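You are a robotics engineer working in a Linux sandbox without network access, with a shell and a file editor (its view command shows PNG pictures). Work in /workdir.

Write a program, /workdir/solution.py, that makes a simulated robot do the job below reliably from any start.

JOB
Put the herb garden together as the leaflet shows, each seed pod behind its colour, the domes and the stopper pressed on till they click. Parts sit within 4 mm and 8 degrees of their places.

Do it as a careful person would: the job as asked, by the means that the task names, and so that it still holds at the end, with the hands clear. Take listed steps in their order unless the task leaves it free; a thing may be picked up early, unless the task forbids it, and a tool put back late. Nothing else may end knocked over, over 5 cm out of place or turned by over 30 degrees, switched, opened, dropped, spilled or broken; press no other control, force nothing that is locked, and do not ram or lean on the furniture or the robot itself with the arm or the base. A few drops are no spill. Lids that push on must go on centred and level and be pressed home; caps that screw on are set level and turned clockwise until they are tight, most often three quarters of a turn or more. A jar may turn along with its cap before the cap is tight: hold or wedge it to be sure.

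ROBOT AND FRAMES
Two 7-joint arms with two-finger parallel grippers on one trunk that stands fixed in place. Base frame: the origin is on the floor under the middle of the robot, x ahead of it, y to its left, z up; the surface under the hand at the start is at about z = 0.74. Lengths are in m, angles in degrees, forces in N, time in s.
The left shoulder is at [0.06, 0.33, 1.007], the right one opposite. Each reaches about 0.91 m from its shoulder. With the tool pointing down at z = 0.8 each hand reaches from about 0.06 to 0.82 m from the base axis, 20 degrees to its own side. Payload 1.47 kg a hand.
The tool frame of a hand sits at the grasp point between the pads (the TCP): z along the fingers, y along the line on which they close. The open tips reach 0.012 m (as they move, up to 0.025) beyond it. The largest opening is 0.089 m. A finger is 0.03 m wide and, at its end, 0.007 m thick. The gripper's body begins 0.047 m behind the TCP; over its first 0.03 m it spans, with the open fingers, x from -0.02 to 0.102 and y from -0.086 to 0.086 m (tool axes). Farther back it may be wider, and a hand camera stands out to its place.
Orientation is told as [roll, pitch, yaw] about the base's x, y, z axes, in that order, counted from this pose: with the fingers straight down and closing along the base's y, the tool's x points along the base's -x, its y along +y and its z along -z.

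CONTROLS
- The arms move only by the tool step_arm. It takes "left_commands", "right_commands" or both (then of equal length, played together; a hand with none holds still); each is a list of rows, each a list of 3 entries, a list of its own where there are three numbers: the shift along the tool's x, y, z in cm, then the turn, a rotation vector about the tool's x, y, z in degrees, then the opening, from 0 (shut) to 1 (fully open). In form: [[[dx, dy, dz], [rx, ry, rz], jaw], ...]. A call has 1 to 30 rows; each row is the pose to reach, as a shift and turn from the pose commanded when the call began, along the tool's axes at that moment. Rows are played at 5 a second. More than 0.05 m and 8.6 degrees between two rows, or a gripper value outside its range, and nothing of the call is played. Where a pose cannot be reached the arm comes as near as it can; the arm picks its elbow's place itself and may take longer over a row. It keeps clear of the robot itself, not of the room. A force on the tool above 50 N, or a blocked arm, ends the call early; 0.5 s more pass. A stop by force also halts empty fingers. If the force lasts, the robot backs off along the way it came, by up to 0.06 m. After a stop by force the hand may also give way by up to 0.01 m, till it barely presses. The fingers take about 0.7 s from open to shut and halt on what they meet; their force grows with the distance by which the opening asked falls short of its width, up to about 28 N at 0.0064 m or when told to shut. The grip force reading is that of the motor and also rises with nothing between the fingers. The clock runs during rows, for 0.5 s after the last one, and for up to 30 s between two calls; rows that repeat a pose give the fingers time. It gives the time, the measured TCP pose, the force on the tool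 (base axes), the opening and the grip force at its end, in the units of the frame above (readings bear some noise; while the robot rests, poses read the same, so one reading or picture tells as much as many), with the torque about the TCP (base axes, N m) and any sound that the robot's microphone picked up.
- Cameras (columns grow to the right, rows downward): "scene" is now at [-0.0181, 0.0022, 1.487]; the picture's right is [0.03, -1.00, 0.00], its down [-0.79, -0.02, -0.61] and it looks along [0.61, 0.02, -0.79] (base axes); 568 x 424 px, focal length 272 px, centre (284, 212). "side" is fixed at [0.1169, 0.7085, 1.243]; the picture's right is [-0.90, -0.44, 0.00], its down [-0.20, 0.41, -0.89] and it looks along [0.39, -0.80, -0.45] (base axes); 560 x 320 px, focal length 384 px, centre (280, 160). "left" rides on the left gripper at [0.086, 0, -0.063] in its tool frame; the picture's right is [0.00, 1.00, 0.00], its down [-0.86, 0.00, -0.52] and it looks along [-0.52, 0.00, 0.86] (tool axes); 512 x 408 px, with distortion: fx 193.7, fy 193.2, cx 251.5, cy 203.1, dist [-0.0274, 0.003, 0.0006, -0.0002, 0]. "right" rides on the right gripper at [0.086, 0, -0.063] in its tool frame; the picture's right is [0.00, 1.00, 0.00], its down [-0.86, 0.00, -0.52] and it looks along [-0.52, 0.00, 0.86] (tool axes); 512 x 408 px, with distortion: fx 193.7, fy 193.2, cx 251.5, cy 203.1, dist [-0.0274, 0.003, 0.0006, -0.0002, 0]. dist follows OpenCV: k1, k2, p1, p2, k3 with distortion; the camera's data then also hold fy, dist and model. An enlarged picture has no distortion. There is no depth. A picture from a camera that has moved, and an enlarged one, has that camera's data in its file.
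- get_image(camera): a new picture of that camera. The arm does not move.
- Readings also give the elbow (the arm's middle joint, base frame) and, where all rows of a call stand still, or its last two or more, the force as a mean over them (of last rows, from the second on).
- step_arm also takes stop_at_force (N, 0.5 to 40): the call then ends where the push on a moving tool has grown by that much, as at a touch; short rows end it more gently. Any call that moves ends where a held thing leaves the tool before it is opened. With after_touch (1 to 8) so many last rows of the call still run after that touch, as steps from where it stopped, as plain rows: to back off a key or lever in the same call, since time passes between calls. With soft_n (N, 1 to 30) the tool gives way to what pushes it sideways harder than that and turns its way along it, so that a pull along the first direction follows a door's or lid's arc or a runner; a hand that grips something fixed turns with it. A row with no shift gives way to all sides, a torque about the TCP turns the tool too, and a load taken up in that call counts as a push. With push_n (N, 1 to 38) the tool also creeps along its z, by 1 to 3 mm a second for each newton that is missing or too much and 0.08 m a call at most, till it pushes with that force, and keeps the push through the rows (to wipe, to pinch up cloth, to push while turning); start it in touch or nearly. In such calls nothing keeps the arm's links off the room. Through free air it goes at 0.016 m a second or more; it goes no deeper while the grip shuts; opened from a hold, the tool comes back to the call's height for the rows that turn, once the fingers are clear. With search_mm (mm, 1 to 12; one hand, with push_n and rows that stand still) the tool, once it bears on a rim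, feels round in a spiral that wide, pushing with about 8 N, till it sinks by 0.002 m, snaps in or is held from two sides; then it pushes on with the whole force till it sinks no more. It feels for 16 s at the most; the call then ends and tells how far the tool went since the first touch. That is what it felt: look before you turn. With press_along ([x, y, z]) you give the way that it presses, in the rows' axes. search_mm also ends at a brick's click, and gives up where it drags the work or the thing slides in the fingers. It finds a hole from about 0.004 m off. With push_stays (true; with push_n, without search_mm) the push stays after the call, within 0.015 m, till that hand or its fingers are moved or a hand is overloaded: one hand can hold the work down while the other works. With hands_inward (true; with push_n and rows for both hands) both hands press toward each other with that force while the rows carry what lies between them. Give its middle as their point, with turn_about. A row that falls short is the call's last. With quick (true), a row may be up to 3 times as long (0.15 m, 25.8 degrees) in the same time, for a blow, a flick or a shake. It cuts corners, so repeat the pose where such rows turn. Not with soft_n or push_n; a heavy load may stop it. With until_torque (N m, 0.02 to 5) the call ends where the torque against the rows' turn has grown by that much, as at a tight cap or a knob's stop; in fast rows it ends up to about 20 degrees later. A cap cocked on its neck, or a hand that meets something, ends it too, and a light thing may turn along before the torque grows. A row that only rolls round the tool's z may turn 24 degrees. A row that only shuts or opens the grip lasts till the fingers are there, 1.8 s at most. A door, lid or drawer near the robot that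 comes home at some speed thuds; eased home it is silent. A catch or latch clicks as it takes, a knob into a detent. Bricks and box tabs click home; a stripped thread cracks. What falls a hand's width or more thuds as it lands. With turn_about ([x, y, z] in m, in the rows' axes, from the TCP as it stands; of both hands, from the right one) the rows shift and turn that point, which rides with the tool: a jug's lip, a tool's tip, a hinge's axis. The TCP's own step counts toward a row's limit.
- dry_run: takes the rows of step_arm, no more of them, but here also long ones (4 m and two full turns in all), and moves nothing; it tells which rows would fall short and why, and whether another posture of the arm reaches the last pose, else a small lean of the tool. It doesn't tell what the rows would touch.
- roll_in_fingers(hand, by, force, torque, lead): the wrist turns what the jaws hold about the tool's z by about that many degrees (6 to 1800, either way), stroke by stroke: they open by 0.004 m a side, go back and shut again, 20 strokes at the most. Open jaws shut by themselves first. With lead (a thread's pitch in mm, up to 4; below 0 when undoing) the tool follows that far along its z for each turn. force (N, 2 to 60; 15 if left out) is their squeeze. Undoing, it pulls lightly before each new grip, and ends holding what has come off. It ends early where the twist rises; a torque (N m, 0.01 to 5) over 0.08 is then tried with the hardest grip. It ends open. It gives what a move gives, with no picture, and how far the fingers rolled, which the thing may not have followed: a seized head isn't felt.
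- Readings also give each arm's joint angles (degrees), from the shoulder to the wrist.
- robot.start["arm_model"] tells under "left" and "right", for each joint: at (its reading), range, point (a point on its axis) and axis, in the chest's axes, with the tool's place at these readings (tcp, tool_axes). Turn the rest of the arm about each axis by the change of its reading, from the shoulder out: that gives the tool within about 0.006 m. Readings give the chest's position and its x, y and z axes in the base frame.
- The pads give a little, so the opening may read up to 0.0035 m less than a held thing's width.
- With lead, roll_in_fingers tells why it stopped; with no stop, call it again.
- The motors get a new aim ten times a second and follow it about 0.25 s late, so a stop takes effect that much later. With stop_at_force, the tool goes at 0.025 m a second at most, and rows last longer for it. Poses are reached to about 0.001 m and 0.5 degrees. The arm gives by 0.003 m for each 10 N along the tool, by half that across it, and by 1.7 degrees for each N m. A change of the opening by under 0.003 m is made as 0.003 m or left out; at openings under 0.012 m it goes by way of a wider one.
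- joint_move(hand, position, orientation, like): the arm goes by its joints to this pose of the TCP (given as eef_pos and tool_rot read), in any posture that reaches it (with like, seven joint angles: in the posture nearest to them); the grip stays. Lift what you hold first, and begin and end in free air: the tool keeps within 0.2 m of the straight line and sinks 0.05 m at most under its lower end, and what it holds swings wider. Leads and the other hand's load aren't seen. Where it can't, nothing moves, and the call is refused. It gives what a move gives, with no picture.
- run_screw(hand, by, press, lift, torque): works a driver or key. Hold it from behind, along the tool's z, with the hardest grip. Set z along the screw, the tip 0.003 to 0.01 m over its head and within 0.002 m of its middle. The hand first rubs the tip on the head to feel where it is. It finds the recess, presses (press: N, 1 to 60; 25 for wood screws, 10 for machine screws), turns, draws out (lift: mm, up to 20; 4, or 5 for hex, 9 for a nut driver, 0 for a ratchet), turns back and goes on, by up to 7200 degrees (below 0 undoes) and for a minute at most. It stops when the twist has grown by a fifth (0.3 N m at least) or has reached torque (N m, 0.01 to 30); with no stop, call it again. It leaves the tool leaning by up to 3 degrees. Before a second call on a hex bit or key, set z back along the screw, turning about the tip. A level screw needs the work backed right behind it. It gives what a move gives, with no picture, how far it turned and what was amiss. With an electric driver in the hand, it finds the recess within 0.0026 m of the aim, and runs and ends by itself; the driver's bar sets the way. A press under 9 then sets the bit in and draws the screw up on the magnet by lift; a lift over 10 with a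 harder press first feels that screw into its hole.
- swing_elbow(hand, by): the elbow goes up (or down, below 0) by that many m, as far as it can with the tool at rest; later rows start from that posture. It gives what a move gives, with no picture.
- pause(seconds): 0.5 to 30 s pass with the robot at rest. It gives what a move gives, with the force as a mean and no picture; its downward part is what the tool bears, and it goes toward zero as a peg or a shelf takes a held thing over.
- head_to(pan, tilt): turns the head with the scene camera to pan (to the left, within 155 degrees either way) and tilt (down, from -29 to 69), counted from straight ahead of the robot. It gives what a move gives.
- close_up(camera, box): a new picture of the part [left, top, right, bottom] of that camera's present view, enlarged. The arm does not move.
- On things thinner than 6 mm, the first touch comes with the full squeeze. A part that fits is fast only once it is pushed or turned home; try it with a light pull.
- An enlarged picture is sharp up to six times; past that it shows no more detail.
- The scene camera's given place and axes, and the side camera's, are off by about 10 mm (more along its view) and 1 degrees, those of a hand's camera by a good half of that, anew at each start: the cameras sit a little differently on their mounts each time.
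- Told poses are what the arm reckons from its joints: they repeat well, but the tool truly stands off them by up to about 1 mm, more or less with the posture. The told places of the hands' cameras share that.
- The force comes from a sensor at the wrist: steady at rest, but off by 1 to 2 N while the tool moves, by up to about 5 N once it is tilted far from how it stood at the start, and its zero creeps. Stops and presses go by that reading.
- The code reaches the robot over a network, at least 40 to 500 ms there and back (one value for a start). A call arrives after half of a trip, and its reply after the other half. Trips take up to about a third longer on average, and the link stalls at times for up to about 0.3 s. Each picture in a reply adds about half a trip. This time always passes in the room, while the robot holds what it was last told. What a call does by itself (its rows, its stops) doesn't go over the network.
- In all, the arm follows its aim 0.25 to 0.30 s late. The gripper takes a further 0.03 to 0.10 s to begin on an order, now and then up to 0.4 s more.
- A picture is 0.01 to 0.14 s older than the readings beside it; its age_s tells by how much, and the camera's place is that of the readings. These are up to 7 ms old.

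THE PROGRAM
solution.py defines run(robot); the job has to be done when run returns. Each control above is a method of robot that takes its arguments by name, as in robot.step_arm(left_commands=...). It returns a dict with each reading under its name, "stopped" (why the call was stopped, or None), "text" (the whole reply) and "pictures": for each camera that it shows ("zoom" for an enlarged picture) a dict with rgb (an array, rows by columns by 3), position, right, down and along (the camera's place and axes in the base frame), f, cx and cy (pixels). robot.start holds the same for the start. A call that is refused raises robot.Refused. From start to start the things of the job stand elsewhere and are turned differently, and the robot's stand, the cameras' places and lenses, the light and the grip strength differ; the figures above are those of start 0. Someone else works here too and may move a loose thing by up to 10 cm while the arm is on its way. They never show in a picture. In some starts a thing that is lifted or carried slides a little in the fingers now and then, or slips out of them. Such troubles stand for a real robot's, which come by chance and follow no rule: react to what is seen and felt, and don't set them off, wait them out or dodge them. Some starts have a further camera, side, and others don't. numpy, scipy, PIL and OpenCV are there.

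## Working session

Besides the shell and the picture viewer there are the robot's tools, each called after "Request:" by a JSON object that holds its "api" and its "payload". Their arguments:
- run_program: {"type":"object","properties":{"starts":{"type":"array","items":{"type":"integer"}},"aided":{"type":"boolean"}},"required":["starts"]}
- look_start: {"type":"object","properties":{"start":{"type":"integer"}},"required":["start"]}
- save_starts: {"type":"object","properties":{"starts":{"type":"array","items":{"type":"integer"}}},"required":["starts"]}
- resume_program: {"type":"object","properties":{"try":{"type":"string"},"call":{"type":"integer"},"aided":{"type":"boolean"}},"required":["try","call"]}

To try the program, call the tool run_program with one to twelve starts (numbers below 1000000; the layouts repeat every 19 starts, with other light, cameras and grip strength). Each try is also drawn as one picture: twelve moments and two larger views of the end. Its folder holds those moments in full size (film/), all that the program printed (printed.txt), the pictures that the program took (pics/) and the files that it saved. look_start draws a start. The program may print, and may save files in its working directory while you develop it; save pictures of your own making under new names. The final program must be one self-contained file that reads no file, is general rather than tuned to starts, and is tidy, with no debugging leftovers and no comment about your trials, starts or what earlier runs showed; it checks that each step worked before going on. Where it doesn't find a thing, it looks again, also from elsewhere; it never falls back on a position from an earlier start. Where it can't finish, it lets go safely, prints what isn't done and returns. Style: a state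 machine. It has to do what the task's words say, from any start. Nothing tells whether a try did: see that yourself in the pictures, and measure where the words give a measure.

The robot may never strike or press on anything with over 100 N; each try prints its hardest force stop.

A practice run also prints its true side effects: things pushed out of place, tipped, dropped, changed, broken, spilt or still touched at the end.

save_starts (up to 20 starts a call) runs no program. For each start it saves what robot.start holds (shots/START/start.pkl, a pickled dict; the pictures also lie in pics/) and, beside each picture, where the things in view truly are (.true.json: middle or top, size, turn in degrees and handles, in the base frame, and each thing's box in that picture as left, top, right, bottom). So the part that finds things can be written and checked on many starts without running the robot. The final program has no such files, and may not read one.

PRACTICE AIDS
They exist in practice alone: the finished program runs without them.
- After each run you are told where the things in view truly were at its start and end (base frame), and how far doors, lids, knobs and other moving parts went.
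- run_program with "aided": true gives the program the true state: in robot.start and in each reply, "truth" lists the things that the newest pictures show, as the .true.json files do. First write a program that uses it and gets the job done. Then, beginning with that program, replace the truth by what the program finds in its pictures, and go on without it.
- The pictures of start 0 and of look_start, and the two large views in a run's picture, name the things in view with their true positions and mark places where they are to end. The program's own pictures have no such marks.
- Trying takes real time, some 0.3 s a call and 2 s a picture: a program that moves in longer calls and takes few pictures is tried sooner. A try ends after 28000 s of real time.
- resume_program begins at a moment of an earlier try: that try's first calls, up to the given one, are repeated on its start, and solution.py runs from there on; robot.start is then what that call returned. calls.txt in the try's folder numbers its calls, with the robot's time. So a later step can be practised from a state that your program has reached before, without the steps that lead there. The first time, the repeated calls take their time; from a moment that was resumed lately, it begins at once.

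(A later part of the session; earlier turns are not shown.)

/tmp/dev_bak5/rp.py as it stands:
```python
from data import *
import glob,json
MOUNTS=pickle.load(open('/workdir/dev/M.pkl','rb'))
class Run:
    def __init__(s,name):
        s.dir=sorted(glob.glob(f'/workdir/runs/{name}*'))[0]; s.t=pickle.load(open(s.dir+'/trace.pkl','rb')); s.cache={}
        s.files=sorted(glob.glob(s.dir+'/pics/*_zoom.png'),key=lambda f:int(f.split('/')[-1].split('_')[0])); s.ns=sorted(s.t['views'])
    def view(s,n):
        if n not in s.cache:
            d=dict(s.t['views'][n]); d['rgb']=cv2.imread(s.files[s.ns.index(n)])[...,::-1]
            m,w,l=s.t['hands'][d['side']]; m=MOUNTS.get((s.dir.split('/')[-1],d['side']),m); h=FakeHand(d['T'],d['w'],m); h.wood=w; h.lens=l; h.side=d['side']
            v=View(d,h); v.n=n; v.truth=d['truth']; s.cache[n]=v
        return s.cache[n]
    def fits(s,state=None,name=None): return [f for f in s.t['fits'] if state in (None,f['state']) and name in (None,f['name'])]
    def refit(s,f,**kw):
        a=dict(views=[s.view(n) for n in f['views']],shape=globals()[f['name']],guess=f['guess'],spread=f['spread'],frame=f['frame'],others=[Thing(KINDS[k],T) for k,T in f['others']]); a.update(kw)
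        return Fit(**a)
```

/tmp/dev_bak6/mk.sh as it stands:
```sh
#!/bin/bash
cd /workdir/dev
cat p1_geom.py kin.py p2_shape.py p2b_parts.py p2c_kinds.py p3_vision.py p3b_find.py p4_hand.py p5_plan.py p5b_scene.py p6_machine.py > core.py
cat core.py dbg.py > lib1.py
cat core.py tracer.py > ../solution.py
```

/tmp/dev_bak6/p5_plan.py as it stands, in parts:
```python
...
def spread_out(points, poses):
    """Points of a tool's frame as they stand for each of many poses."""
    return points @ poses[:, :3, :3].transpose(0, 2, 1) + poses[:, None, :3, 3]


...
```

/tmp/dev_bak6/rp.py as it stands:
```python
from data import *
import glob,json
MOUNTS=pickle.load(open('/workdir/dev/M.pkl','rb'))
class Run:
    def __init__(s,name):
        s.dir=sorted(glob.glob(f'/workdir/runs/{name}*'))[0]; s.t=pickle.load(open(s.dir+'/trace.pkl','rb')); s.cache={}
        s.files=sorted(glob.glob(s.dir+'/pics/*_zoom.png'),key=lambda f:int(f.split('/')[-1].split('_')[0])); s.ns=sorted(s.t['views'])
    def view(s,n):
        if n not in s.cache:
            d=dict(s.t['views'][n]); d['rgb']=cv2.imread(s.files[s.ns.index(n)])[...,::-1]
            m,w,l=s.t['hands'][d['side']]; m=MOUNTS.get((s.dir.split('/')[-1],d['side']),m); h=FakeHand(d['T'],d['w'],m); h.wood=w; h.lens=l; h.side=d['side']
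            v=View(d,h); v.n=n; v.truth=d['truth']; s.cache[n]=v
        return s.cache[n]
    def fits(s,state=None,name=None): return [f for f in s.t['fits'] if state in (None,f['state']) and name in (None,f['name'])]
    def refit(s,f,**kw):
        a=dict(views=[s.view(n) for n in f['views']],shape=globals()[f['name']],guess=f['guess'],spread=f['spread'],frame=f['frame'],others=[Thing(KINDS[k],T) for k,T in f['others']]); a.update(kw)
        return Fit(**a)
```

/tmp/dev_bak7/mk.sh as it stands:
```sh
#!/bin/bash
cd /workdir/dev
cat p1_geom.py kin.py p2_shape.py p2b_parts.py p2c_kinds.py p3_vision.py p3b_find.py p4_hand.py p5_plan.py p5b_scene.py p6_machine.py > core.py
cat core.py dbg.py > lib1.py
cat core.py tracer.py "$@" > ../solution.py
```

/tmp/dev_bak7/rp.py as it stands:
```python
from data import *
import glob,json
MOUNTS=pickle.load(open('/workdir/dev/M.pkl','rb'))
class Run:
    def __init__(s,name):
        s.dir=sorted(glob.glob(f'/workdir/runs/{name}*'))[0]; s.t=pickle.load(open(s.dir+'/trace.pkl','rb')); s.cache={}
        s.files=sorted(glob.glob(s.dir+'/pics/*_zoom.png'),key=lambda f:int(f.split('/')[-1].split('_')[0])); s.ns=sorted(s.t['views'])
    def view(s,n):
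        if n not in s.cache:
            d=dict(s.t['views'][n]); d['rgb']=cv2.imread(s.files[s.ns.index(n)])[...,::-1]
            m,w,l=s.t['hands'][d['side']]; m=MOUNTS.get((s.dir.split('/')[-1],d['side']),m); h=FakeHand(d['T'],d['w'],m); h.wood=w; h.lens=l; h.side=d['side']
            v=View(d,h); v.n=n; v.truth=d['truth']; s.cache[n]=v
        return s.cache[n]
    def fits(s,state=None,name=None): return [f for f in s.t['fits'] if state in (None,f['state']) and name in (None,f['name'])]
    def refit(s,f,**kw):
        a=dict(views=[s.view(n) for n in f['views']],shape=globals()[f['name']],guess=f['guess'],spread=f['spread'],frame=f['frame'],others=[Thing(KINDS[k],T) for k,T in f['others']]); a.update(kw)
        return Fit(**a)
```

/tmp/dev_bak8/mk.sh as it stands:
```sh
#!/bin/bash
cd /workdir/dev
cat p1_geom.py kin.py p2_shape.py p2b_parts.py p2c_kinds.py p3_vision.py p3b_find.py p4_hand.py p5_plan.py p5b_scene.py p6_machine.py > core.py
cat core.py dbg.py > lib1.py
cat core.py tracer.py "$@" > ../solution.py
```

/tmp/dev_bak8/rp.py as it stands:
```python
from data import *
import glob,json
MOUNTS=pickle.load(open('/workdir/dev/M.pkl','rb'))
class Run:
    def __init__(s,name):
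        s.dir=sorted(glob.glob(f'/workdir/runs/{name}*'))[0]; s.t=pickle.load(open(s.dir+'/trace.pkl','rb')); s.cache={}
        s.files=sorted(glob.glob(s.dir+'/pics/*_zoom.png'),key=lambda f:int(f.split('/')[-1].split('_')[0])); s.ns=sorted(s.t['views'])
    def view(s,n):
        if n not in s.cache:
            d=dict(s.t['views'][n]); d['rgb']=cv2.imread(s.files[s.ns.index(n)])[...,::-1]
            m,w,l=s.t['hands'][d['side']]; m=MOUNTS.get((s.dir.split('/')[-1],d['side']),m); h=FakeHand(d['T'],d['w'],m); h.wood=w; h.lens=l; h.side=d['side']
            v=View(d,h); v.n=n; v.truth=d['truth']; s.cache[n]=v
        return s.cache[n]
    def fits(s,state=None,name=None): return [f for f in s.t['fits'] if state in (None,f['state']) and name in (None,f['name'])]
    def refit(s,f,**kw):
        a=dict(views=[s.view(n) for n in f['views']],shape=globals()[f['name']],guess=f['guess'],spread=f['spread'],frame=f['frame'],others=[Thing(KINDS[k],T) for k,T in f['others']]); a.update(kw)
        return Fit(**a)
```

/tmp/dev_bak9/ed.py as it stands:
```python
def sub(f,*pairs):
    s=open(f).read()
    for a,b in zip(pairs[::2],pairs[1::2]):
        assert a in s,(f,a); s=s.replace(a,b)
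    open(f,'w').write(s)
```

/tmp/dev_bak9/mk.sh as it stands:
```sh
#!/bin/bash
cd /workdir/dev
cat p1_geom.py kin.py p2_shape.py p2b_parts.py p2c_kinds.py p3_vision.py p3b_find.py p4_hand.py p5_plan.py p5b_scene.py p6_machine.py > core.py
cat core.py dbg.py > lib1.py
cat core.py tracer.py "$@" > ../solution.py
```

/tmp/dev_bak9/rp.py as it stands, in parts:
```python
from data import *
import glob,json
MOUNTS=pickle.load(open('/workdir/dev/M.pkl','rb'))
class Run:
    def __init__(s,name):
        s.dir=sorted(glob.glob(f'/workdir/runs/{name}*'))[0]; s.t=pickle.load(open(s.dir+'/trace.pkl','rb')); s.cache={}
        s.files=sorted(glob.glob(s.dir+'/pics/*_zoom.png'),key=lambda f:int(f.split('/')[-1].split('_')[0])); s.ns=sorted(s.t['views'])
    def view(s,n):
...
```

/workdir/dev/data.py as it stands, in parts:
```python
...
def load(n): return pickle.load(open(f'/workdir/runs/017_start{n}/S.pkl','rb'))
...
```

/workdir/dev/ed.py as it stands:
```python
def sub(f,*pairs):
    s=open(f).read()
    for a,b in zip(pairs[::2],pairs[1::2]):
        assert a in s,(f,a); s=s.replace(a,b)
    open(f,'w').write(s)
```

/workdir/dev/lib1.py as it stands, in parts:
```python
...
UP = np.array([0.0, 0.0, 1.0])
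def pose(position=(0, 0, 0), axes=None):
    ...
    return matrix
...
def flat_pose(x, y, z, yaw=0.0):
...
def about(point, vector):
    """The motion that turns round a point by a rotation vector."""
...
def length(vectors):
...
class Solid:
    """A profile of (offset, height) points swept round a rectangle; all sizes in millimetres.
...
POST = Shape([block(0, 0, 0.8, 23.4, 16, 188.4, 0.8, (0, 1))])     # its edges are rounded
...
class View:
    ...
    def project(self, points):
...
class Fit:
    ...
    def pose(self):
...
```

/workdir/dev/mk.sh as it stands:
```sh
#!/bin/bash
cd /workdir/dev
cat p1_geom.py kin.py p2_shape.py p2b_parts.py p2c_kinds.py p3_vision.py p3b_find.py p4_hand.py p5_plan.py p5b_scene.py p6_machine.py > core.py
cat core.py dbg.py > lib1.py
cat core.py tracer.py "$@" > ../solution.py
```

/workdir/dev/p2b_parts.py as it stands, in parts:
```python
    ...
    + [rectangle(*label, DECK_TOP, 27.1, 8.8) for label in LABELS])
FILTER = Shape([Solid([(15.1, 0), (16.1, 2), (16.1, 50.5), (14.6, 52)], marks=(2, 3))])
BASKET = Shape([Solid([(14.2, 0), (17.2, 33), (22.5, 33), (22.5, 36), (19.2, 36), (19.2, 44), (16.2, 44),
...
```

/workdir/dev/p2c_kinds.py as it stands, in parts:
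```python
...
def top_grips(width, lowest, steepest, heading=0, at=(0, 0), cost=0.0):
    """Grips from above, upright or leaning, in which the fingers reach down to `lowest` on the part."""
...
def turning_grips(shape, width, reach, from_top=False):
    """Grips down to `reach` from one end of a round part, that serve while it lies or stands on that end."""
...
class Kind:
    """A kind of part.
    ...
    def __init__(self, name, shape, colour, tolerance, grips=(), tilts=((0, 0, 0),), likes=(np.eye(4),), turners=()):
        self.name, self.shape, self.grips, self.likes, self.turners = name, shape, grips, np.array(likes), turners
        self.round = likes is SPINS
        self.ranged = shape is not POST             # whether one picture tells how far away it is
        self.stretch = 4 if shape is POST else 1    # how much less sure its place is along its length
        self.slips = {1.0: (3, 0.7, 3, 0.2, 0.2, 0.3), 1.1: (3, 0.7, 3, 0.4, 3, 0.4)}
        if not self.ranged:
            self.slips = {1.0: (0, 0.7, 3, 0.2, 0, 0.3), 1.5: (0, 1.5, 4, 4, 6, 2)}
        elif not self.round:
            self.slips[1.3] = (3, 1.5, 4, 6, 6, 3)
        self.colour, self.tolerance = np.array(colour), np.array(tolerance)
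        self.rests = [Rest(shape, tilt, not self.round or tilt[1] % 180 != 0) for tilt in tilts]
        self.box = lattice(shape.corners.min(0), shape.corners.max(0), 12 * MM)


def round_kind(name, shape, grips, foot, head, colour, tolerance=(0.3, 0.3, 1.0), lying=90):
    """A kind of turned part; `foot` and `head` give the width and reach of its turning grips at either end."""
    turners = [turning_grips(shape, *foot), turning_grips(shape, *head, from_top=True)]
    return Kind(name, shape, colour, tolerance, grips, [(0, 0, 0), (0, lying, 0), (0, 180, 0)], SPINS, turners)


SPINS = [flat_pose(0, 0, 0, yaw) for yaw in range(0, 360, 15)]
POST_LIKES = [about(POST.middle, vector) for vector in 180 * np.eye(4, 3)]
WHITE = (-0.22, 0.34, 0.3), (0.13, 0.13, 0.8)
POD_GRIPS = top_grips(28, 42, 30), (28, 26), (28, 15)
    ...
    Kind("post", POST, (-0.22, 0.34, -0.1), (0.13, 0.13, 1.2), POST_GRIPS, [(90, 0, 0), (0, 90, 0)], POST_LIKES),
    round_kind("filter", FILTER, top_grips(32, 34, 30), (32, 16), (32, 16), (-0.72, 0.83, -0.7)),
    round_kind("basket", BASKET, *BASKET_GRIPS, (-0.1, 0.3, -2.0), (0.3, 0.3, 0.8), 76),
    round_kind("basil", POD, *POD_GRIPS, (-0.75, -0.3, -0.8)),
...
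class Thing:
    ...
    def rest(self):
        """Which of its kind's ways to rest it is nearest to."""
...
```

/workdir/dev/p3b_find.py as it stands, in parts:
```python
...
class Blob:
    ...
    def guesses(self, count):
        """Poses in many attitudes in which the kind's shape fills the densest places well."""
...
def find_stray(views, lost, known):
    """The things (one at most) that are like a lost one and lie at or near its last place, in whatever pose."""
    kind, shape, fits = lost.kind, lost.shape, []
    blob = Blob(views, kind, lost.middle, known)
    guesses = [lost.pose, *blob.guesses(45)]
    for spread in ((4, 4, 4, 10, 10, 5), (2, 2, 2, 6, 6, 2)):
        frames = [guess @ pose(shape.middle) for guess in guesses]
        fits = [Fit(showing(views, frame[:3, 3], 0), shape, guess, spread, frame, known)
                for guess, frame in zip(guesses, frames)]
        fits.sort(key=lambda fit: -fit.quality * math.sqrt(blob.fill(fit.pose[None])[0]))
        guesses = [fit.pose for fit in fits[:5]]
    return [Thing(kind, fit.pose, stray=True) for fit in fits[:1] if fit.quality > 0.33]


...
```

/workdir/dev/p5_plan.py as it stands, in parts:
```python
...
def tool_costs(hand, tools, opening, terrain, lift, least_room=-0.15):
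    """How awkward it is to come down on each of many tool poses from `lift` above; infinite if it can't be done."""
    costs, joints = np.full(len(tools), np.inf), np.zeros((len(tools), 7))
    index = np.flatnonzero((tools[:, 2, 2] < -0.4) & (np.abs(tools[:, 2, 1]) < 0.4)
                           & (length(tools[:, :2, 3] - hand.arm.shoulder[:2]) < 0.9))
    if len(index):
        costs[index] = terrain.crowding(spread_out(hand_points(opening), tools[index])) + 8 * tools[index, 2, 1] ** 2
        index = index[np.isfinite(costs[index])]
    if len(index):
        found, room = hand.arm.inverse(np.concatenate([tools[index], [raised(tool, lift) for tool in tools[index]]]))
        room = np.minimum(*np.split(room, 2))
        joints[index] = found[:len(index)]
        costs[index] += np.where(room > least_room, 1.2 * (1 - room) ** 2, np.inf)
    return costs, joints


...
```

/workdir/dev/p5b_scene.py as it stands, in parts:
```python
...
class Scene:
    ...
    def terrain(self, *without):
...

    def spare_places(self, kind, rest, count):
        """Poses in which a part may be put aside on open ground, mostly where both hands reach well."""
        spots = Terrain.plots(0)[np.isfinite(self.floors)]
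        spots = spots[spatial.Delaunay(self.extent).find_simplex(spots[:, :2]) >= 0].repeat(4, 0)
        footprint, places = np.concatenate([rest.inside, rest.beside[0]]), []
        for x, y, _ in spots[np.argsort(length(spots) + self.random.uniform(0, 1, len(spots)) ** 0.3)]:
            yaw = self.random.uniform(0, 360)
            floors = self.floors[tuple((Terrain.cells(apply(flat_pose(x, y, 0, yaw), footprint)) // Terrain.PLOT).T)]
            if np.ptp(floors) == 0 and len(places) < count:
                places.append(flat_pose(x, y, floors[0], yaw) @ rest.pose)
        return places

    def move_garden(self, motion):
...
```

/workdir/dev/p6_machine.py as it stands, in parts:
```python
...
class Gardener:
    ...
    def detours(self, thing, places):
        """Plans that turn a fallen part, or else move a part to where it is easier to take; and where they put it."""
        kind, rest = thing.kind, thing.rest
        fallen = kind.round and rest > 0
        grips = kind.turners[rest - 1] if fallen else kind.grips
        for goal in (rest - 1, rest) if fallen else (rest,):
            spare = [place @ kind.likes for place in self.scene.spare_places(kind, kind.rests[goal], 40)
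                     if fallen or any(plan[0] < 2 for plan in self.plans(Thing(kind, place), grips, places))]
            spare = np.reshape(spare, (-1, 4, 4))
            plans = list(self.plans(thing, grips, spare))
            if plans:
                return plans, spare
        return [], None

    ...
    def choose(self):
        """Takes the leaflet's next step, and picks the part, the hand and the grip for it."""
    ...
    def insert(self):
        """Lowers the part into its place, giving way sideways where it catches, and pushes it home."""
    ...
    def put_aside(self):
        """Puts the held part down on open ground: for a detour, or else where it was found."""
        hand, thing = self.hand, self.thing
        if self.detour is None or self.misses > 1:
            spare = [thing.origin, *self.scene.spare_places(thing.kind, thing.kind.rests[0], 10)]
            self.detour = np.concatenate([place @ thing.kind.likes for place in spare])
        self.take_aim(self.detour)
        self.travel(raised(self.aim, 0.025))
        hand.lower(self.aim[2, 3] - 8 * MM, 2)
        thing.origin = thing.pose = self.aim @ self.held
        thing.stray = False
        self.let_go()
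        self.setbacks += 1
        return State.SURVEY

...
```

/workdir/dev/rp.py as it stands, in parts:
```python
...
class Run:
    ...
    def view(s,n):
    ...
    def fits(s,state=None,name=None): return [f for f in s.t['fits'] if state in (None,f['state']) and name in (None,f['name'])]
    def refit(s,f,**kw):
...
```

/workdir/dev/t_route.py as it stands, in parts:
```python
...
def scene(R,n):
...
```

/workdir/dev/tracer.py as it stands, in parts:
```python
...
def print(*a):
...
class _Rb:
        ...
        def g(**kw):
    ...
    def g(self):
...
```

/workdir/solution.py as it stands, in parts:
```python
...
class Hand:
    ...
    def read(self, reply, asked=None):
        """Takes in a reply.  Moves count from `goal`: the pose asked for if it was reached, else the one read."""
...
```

View /tmp/m.png

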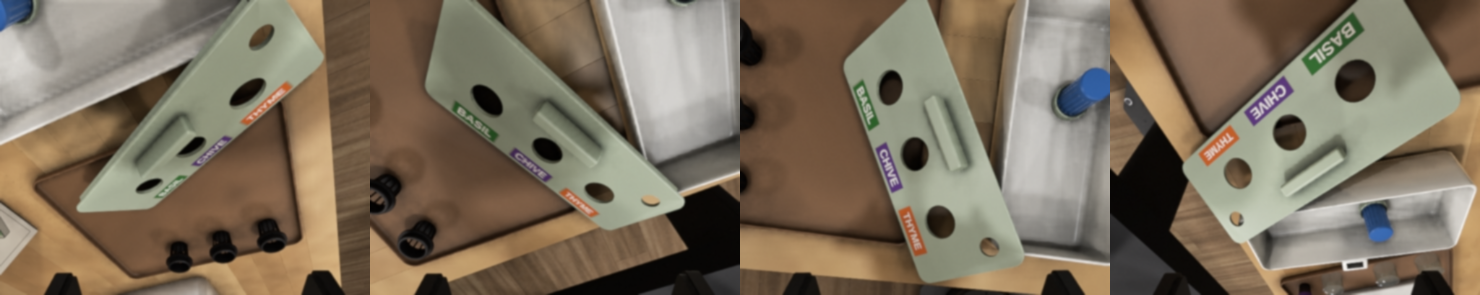

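```bash
cd /workdir/dev; python - <<'E'
from ed import sub
sub('p5_plan.py','(np.abs(tools[:, 2, 1]) < 0.4)','(np.abs(tools[:, 2, 1]) < 0.65)')
sub('p3b_find.py','''    guesses = [lost.pose, *blob.guesses(45)]
    for spread in ((4, 4, 4, 10, 10, 5), (2, 2, 2, 6, 6, 2)):
''','''    guesses = [lost.pose, *blob.guesses(45)]
    for spread in ((4, 4, 4, 10, 10, 5), (4, 4, 4, 6, 6, 3), (2, 2, 2, 4, 4, 2)):
''','''        guesses = [fit.pose for fit in fits[:5]]
''','''        guesses = [fit.pose for fit in fits[:4]] + [fits[0].pose @ flip for flip in half_turns(shape)[:3]]
''')
sub('p2c_kinds.py','''POST_LIKES = [about(POST.middle, vector) for vector in 180 * np.eye(4, 3)]
''','','POST_LIKES','half_turns(POST)','''def round_kind(''','''def half_turns(shape):
    """The motions that turn a shape over about each of its axes, and the one that leaves it."""
    return [about(shape.middle, vector) for vector in 180 * np.eye(4, 3)]


def round_kind(''')
sub('p5b_scene.py','''    def spare_places(self, kind, rest, count):
        """Poses in which a part may be put aside on open ground, mostly where both hands reach well."""
''','''    def spare_places(self, thing, rest, count):
        """Poses in which a part may be put aside on open ground, mostly well clear of others and near the robot."""
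''','''            if np.ptp(floors) == 0 and len(places) < count:
                places.append(flat_pose(x, y, floors[0], yaw) @ rest.pose)
        return places
''','''            if np.ptp(floors) == 0 and len(places) < 3 * count:
                places.append(flat_pose(x, y, floors[0], yaw))
        places = np.reshape(places, (-1, 4, 4))
        crowding = self.terrain(thing).crowding(spread_out(rest.beside[0] + 0.02 * UP, places))
        return list(places[np.argsort(crowding, kind="stable")[:count]] @ rest.pose)
''')
sub('p6_machine.py','self.scene.spare_places(kind, kind.rests[goal], 40)','self.scene.spare_places(thing, kind.rests[goal], 40)',
 'self.scene.spare_places(thing.kind, thing.kind.rests[0], 10)','self.scene.spare_places(thing, thing.kind.rests[0], 10)')
E
./mk.sh; cat t_stray.py; python - <<'E'
import sys,time; sys.path.insert(0,'/workdir/dev')
from t_route import *
R=Run('038_start79'); g=scene(R,250); g.setbacks=3
for k,t in g.scene.built.items(): print(k)
t0=time.time(); print(g.choose.__name__)
g.use=lambda h:None
try: print(g.choose(), g.thing.pose[2,:3], (g.thing.pose@g.grip.tool).round(2), g.detour is None,time.time()-t0)
except Setback as e: print(e)
R=Run('038_start61'); g=scene(R,107); g.setbacks=1; g.use=lambda h:None
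t0=time.time(); print(g.choose(), time.time()-t0); print(g.detour[::24,:2,3].round(2).tolist())
R=Run('038_start61'); g=scene(R,148); g.setbacks=1; g.use=lambda h:None
try: print(g.choose(),(g.thing.pose@g.grip.tool).round(2))
except Setback as e: print(e)
E
```

```text
from rp import *
import lib1
R=Run(sys.argv[1]); S=pickle.load(open(R.dir+'/strays.pkl','rb'))
ims=[]
for i,s in enumerate(S):
    if len(sys.argv)>2 and str(i) not in sys.argv[2:]: continue
    V=[R.view(n) for n in s['views']]; kind=KINDS[s['kind']]; t0=time.time()
    r=find_stray(V,Thing(kind,s.get('pose',pose(s['near']-kind.shape.middle))),[Thing(KINDS[k],T) for k,T in s['known']])
    fits=r
    tr={tuple(t['centre']):t for v in V for t in v.truth if s['kind'] in t['name'] and ('post' in t['name'])==(s['kind']=='post')}
    print(i,s['kind'],len(V),'%.0fs'%(time.time()-t0),[((apply(f.pose,kind.shape.middle)*1000).round().tolist(),round(angle_between(f.pose[:3,2],UP))) for f in fits[:3]],'\n     truth',[(c,t['tilt']) for c,t in tr.items() if length(np.array(c)[:2]-s['near'][:2])<0.25])
    row=[cv2.resize(overlay(v,[(kind.shape,f.pose) for f in fits[:1]],colour=(255,0,255)),None,fx=0.58,fy=0.58,interpolation=cv2.INTER_AREA) for v in V]
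    ims+=row+[row[0]*0]*(5-len(row))
sheet(ims,5,'/tmp/m.png')
tank
filter
choose
State.APPROACH [0.05 0.54 0.84] [[ 0.9   0.38  0.19  0.48]
 [ 0.43 -0.75 -0.51  0.24]
 [-0.05  0.54 -0.84  0.83]
 [ 0.    0.    0.    1.  ]] True 0.46930551528930664
State.APPROACH 1.3213059902191162
[[0.44, -0.09], [0.45, -0.08], [0.48, -0.04], [0.54, -0.07], [0.43, -0.09], [0.44, -0.05], [0.46, -0.04], [0.44, -0.05], [0.44, -0.07], [0.47, -0.06], [0.46, -0.06], [0.63, -0.07], [0.52, -0.05], [0.41, -0.08], [0.4, -0.05], [0.57, -0.07], [0.5, -0.05], [0.43, -0.04], [0.48, -0.04], [0.61, -0.09], [0.53, -0.05], [0.48, -0.07], [0.49, -0.04], [0.59, -0.05], [0.49, -0.05], [0.43, -0.08], [0.51, -0.08], [0.64, -0.04], [0.52, -0.07], [0.63, 0.18], [0.39, -0.06], [0.51, -0.08], [0.48, -0.08], [0.48, -0.08], [0.44, -0.04], [0.72, 0.18], [0.5, -0.08], [0.44, -0.03], [0.46, -0.08], [0.53, -0.05]]
no hand can take the part to its place
```

```bash
cd /workdir/dev; python - <<'E'
from ed import sub
sub('p5b_scene.py','''        return list(places[np.argsort(crowding, kind="stable")[:count]] @ rest.pose)
''','''        return list(places[crowding <= np.sort(crowding)[:count // 2].max(initial=0)][:count] @ rest.pose)
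''')
E
./mk.sh; ls ../runs/*/strays.pkl | wc -l; (for r in 038_start61 038_start74 038_start78 038_start81; do echo $r; timeout 250 python t_stray.py $r 2>&1 | cut -c1-200; done) > /tmp/a.txt & (for r in 038_start83 038_start85; do echo $r; timeout 250 python t_stray.py $r 2>&1| cut -c1-200; done; python t_stray.py 038_start79 0 1 2 3 | cut -c1-200) > /tmp/b.txt; wait; cat /tmp/a.txt /tmp/b.txt
```

```text
9
038_start61
0 filter 5 20s [([647.0, 313.0, 783.0], 180)] 
     truth [((0.646, 0.313, 0.782), 0)]
038_start74
0 filter 5 21s [([537.0, 147.0, 837.0], 180)] 
     truth [((0.537, 0.147, 0.836), 0)]
1 filter 3 10s [([644.0, -32.0, 756.0], 90)] 
     truth [((0.644, -0.032, 0.756), 90)]
2 lamp 5 38s [([532.0, -37.0, 789.0], 37)] 
     truth [((0.531, -0.037, 0.789), 37)]
038_start78
0 chive 5 24s [([531.0, 81.0, 863.0], 0)] 
     truth [((0.53, 0.081, 0.862), 0)]
1 lamp 5 36s [([562.0, -207.0, 762.0], 0)] 
     truth [((0.561, -0.207, 0.761), 0)]
038_start81
0 basket 5 25s [([602.0, 162.0, 760.0], 75)] 
     truth [((0.463, 0.055, 0.804), 0), ((0.601, 0.162, 0.759), 76)]
1 lamp 5 40s [([528.0, -347.0, 761.0], 0)] 
     truth [((0.528, -0.347, 0.761), 0)]
038_start83
0 basket 5 26s [([611.0, 251.0, 764.0], 74)] 
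     truth [((0.611, 0.25, 0.763), 76), ((0.536, 0.412, 0.766), 0), ((0.671, 0.037, 0.804), 0)]
1 lamp 5 39s [([633.0, -296.0, 762.0], 0)] 
     truth [((0.633, -0.296, 0.761), 0)]
2 lamp 4 31s [([632.0, -297.0, 761.0], 0)] 
     truth [((0.633, -0.296, 0.761), 0)]
038_start85
0 stopper 5 16s [([642.0, -206.0, 759.0], 156)] 
     truth [((0.643, -0.204, 0.756), 63)]
1 stopper 4 11s [([642.0, -204.0, 757.0], 63)] 
     truth [((0.643, -0.204, 0.756), 63)]
2 stopper 5 15s [([496.0, -83.0, 753.0], 64)] 
     truth [((0.497, -0.083, 0.752), 63)]
3 post 5 33s [([626.0, -184.0, 765.0], 93)] 
     truth [((0.628, -0.184, 0.766), 93)]
0 deck 5 48s [([472.0, 252.0, 793.0], 33)] 
     truth [((0.473, 0.253, 0.793), 32)]
1 deck 5 41s [([435.0, 227.0, 779.0], 147)] 
     truth [((0.473, 0.253, 0.793), 32)]
2 deck 5 42s [([472.0, 252.0, 793.0], 33)] 
     truth [((0.473, 0.253, 0.793), 32)]
3 deck 5 44s [([472.0, 253.0, 793.0], 33)] 
     truth [((0.473, 0.253, 0.793), 32)]
```

```bash
cd /workdir/dev; python - <<'E'
import sys; sys.path.insert(0,'/workdir/dev')
from rp import *
ims=[]
for name,i in (('038_start61',0),('038_start74',0),('038_start74',1)):
    R=Run(name); s=pickle.load(open(R.dir+'/strays.pkl','rb'))[i]
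    row=[]
    for n in s['views']:
        v=R.view(n); t=[t for t in v.truth if 'filter' in t['name']]
        if not t: continue
        c=v.project(np.array(t[0]['centre'])); im=cv2.getRectSubPix(cv2.imread(R.files[R.ns.index(n)]),(110,110),tuple(map(float,c)))
        row.append(cv2.resize(im,(240,240),interpolation=cv2.INTER_CUBIC))
    print(name,t[0] if t else None)
    ims.append(np.hstack(row+[row[0]*0]*(5-len(row))))
cv2.imwrite('/tmp/m.png',np.vstack(ims))
R=Run('038_start74')
last=None
for n in R.ns:
    for t in R.t['views'][n]['truth']:
        if 'filter' in t['name'] and (t['centre'],t['tilt'])!=last: last=(t['centre'],t['tilt']); print(n,last,end=' | ')
E
```

```text
038_start61 {'name': 'filter cartridge', 'centre': [0.646, 0.313, 0.782], 'size': [0.032, 0.032, 0.052], 'yaw': -124.0, 'tilt': 0, 'foot_top_z': [0.756, 0.808]}
038_start74 {'name': 'filter cartridge', 'centre': [0.537, 0.147, 0.836], 'size': [0.032, 0.032, 0.052], 'yaw': -160.0, 'tilt': 0, 'foot_top_z': [0.81, 0.862]}
038_start74 {'name': 'filter cartridge', 'centre': [0.644, -0.032, 0.756], 'size': [0.032, 0.032, 0.052], 'yaw': 36.0, 'tilt': 90, 'foot_top_z': [0.734, 0.778]}
5 ([0.643, 0.46, 0.77], 0) | 78 ([0.537, 0.147, 0.836], 0) | 125 ([0.421, 0.191, 0.756], 90) | 167 ([0.644, -0.032, 0.756], 90) | 270 ([0.428, 0.193, 0.756], 90) | 323 ([0.645, 0.473, 0.76], 90) | 378 ([0.661, 0.192, 0.756], 90) | 435 ([0.596, 0.191, 0.766], 0) | 485 ([0.491, 0.098, 0.815], 0) | 488 ([0.49, 0.098, 0.785], 0) | 490 ([0.49, 0.099, 0.786], 0) | 497 ([0.49, 0.099, 0.776], 0) | 505 ([0.491, 0.098, 0.774], 3) | 530 ([0.491, 0.099, 0.774], 3) | 695 ([0.492, 0.098, 0.774], 3) | 720 ([0.493, 0.099, 0.774], 3) | 770 ([0.495, 0.099, 0.774], 3) | 
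```

View /tmp/m.png

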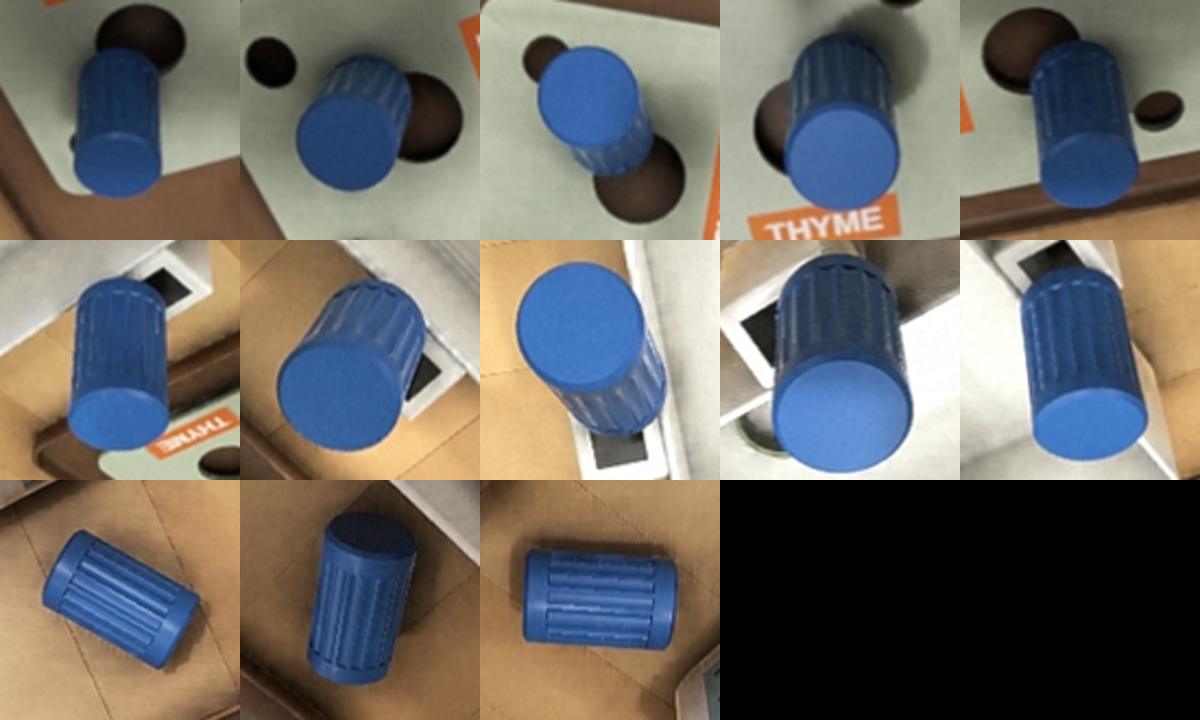

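```bash
cd /workdir/dev; python - <<'E'
from ed import sub
sub('p2b_parts.py','Solid([(15.1, 0), (16.1, 2), (16.1, 50.5), (14.6, 52)], marks=(2, 3))','Solid([(14.6, 0), (16.1, 1.5), (16.1, 50.5), (14.6, 52)])')
sub('p2c_kinds.py','self.round = likes is SPINS','self.round = len(likes) >= len(SPINS)',
'''    round_kind("filter", FILTER, top_grips(32, 34, 30), (32, 16), (32, 16), (-0.72, 0.83, -0.7)),
''','''    Kind("filter", FILTER, (-0.72, 0.83, -0.7), (0.3, 0.3, 1.0), top_grips(32, 34, 30), [(0, 0, 0), (0, 90, 0)],
         SPINS + [spin @ half_turns(FILTER)[1] for spin in SPINS], [turning_grips(FILTER, 32, 16)]),
''')
E
./mk.sh; python - <<'E'
import sys,time; sys.path.insert(0,'/workdir/dev')
from t_route import *
np.set_printoptions(precision=2,suppress=True,linewidth=200)
for name in ('037_start55','037_start59','037_start60','037_start62','037_start63','037_start64','037_start66','036_start39'):
    R=Run(name); out=[]
    for f in R.fits(name='FILTER'):
        g=R.refit(f); out.append('%s %.2f/%.2f %.1f'%(f['state'][:2],f['q'],g.quality,length((g.pose-f['pose'])[:3,3])*1000))
    print(name,' | '.join(out))
for name,n in (('038_start61',107),('038_start61',61),('038_start74',sorted(Run('038_start74').t['scenes'])[2])):
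    R=Run(name); g=scene(R,n); g.setbacks=1; g.use=lambda h:None; t0=time.time()
    try: print(g.choose(),g.thing.rest,g.thing.pose[2,:3],g.detour is None,time.time()-t0)
    except Setback as e: print(e)
E
```

```text
037_start55 ap 0.64/0.66 0.0 | ap 0.65/0.67 0.2 | ap 0.73/0.67 0.1 | gr 0.67/0.71 0.0 | gr 0.68/0.71 0.1 | gr 0.73/0.71 0.7 | al 0.72/0.74 0.3 | al 0.72/0.74 0.3 | al 0.74/0.76 0.4 | al 0.77/0.77 0.3 | ch 0.65/0.64 0.1 | ch 0.65/0.64 0.1 | ch 0.63/0.64 0.1 | ch 0.61/0.64 1.4
037_start59 ap 0.61/0.62 0.0 | ap 0.62/0.63 0.2 | ap 0.64/0.63 0.1 | gr 0.62/0.65 0.1 | gr 0.63/0.65 0.3 | gr 0.64/0.65 0.6 | al 0.66/0.67 0.3 | al 0.66/0.67 0.3 | al 0.72/0.73 0.4 | al 0.74/0.73 0.2 | al 0.73/0.74 0.4 | al 0.74/0.74 0.2 | al 0.74/0.75 0.4 | al 0.75/0.75 0.3 | ch 0.65/0.66 0.2 | ch 0.65/0.66 0.0 | ch 0.70/0.71 0.2 | ch 0.70/0.72 0.2
037_start60 ap 0.63/0.65 0.0 | ap 0.67/0.69 0.2 | ap 0.72/0.65 0.4 | gr 0.71/0.74 0.1 | gr 0.77/0.79 0.3 | gr 0.75/0.74 0.4 | al 0.73/0.80 0.0 | al 0.79/0.81 0.4 | al 0.78/0.81 0.4 | al 0.84/0.83 0.3 | al 0.80/0.83 0.4 | al 0.84/0.83 0.3 | ch 0.67/0.67 0.2 | ch 0.67/0.67 0.2 | ch 0.68/0.70 0.5 | ch 0.70/0.65 2.3
037_start62 ap 0.53/0.55 0.0 | ap 0.56/0.56 0.3 | ap 0.50/0.55 0.1 | gr 0.55/0.58 0.0 | gr 0.56/0.58 0.2 | gr 0.53/0.58 0.8 | al 0.61/0.64 0.2 | al 0.63/0.64 0.3 | al 0.70/0.72 0.4 | al 0.71/0.72 0.3 | al 0.70/0.72 0.4 | al 0.71/0.72 0.2 | al 0.74/0.75 0.4 | al 0.74/0.75 0.2 | ch 0.64/0.63 0.8 | ch 0.64/0.63 0.1 | ch 0.63/0.63 0.0 | ch 0.62/0.63 0.0
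037_start63 ap 0.63/0.65 0.0 | ap 0.64/0.66 0.2 | ap 0.66/0.65 0.3 | gr 0.62/0.65 0.0 | gr 0.62/0.65 0.4 | gr 0.67/0.65 1.1 | al 0.61/0.62 0.0 | al 0.75/0.76 0.3 | al 0.77/0.78 0.4 | al 0.76/0.76 0.2 | ch 0.70/0.65 0.6 | ch 0.69/0.69 0.2 | ch 0.73/0.73 0.0 | ch 0.67/0.73 1.2
037_start64 ap 0.53/0.56 0.0 | ap 0.57/0.58 0.3 | ap 0.56/0.55 0.6 | gr 0.52/0.56 0.0 | gr 0.57/0.59 0.4 | gr 0.55/0.56 0.6 | al 0.63/0.64 0.4 | al 0.64/0.65 0.4 | al 0.74/0.75 0.3 | al 0.75/0.75 0.2 | ch 0.73/0.73 0.2 | ch 0.73/0.72 0.9 | ch 0.74/0.75 0.1 | ch 0.74/0.75 0.2
037_start66 ap 0.58/0.58 0.1 | ap 0.63/0.63 0.1 | ap 0.61/0.59 0.2 | gr 0.51/0.53 0.1 | gr 0.62/0.60 0.1 | gr 0.52/0.53 1.7 | al 0.64/0.66 0.3 | al 0.66/0.67 0.3 | al 0.74/0.75 0.3 | al 0.74/0.74 0.2 | al 0.75/0.75 0.4 | al 0.75/0.75 0.2 | al 0.74/0.74 0.4 | al 0.74/0.74 0.3 | ch 0.67/0.68 0.2 | ch 0.64/0.63 0.2 | ch 0.64/0.65 0.2 | ch 0.62/0.61 0.2
036_start39 ap 0.59/0.61 0.0 | ap 0.59/0.67 3.0 | ap 0.56/0.61 0.6 | gr 0.58/0.60 0.0 | gr 0.64/0.65 0.0 | gr 0.62/0.60 1.5 | al 0.60/0.61 0.3 | al 0.62/0.62 0.2 | al 0.76/0.79 0.3 | al 0.79/0.81 0.2 | al 0.78/0.81 0.3 | al 0.80/0.81 0.2 | al 0.77/0.79 0.4 | al 0.78/0.80 0.2 | ch 0.70/0.71 0.2 | ch 0.69/0.70 0.5 | ch 0.74/0.74 0.1 | ch 0.74/0.74 0.0
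State.APPROACH 0 [-0.    0.01  1.  ] True 0.5313875675201416
State.APPROACH 0 [0. 0. 1.] True 0.33461761474609375
State.APPROACH 1 [-1. -0.  0.] False 2.0068254470825195
```

```bash
cd /workdir/dev; ./mk.sh; python -c "import ast;ast.parse(open('../solution.py').read())"; grep -c DROPPED ../solution.py
```

```text
0
```

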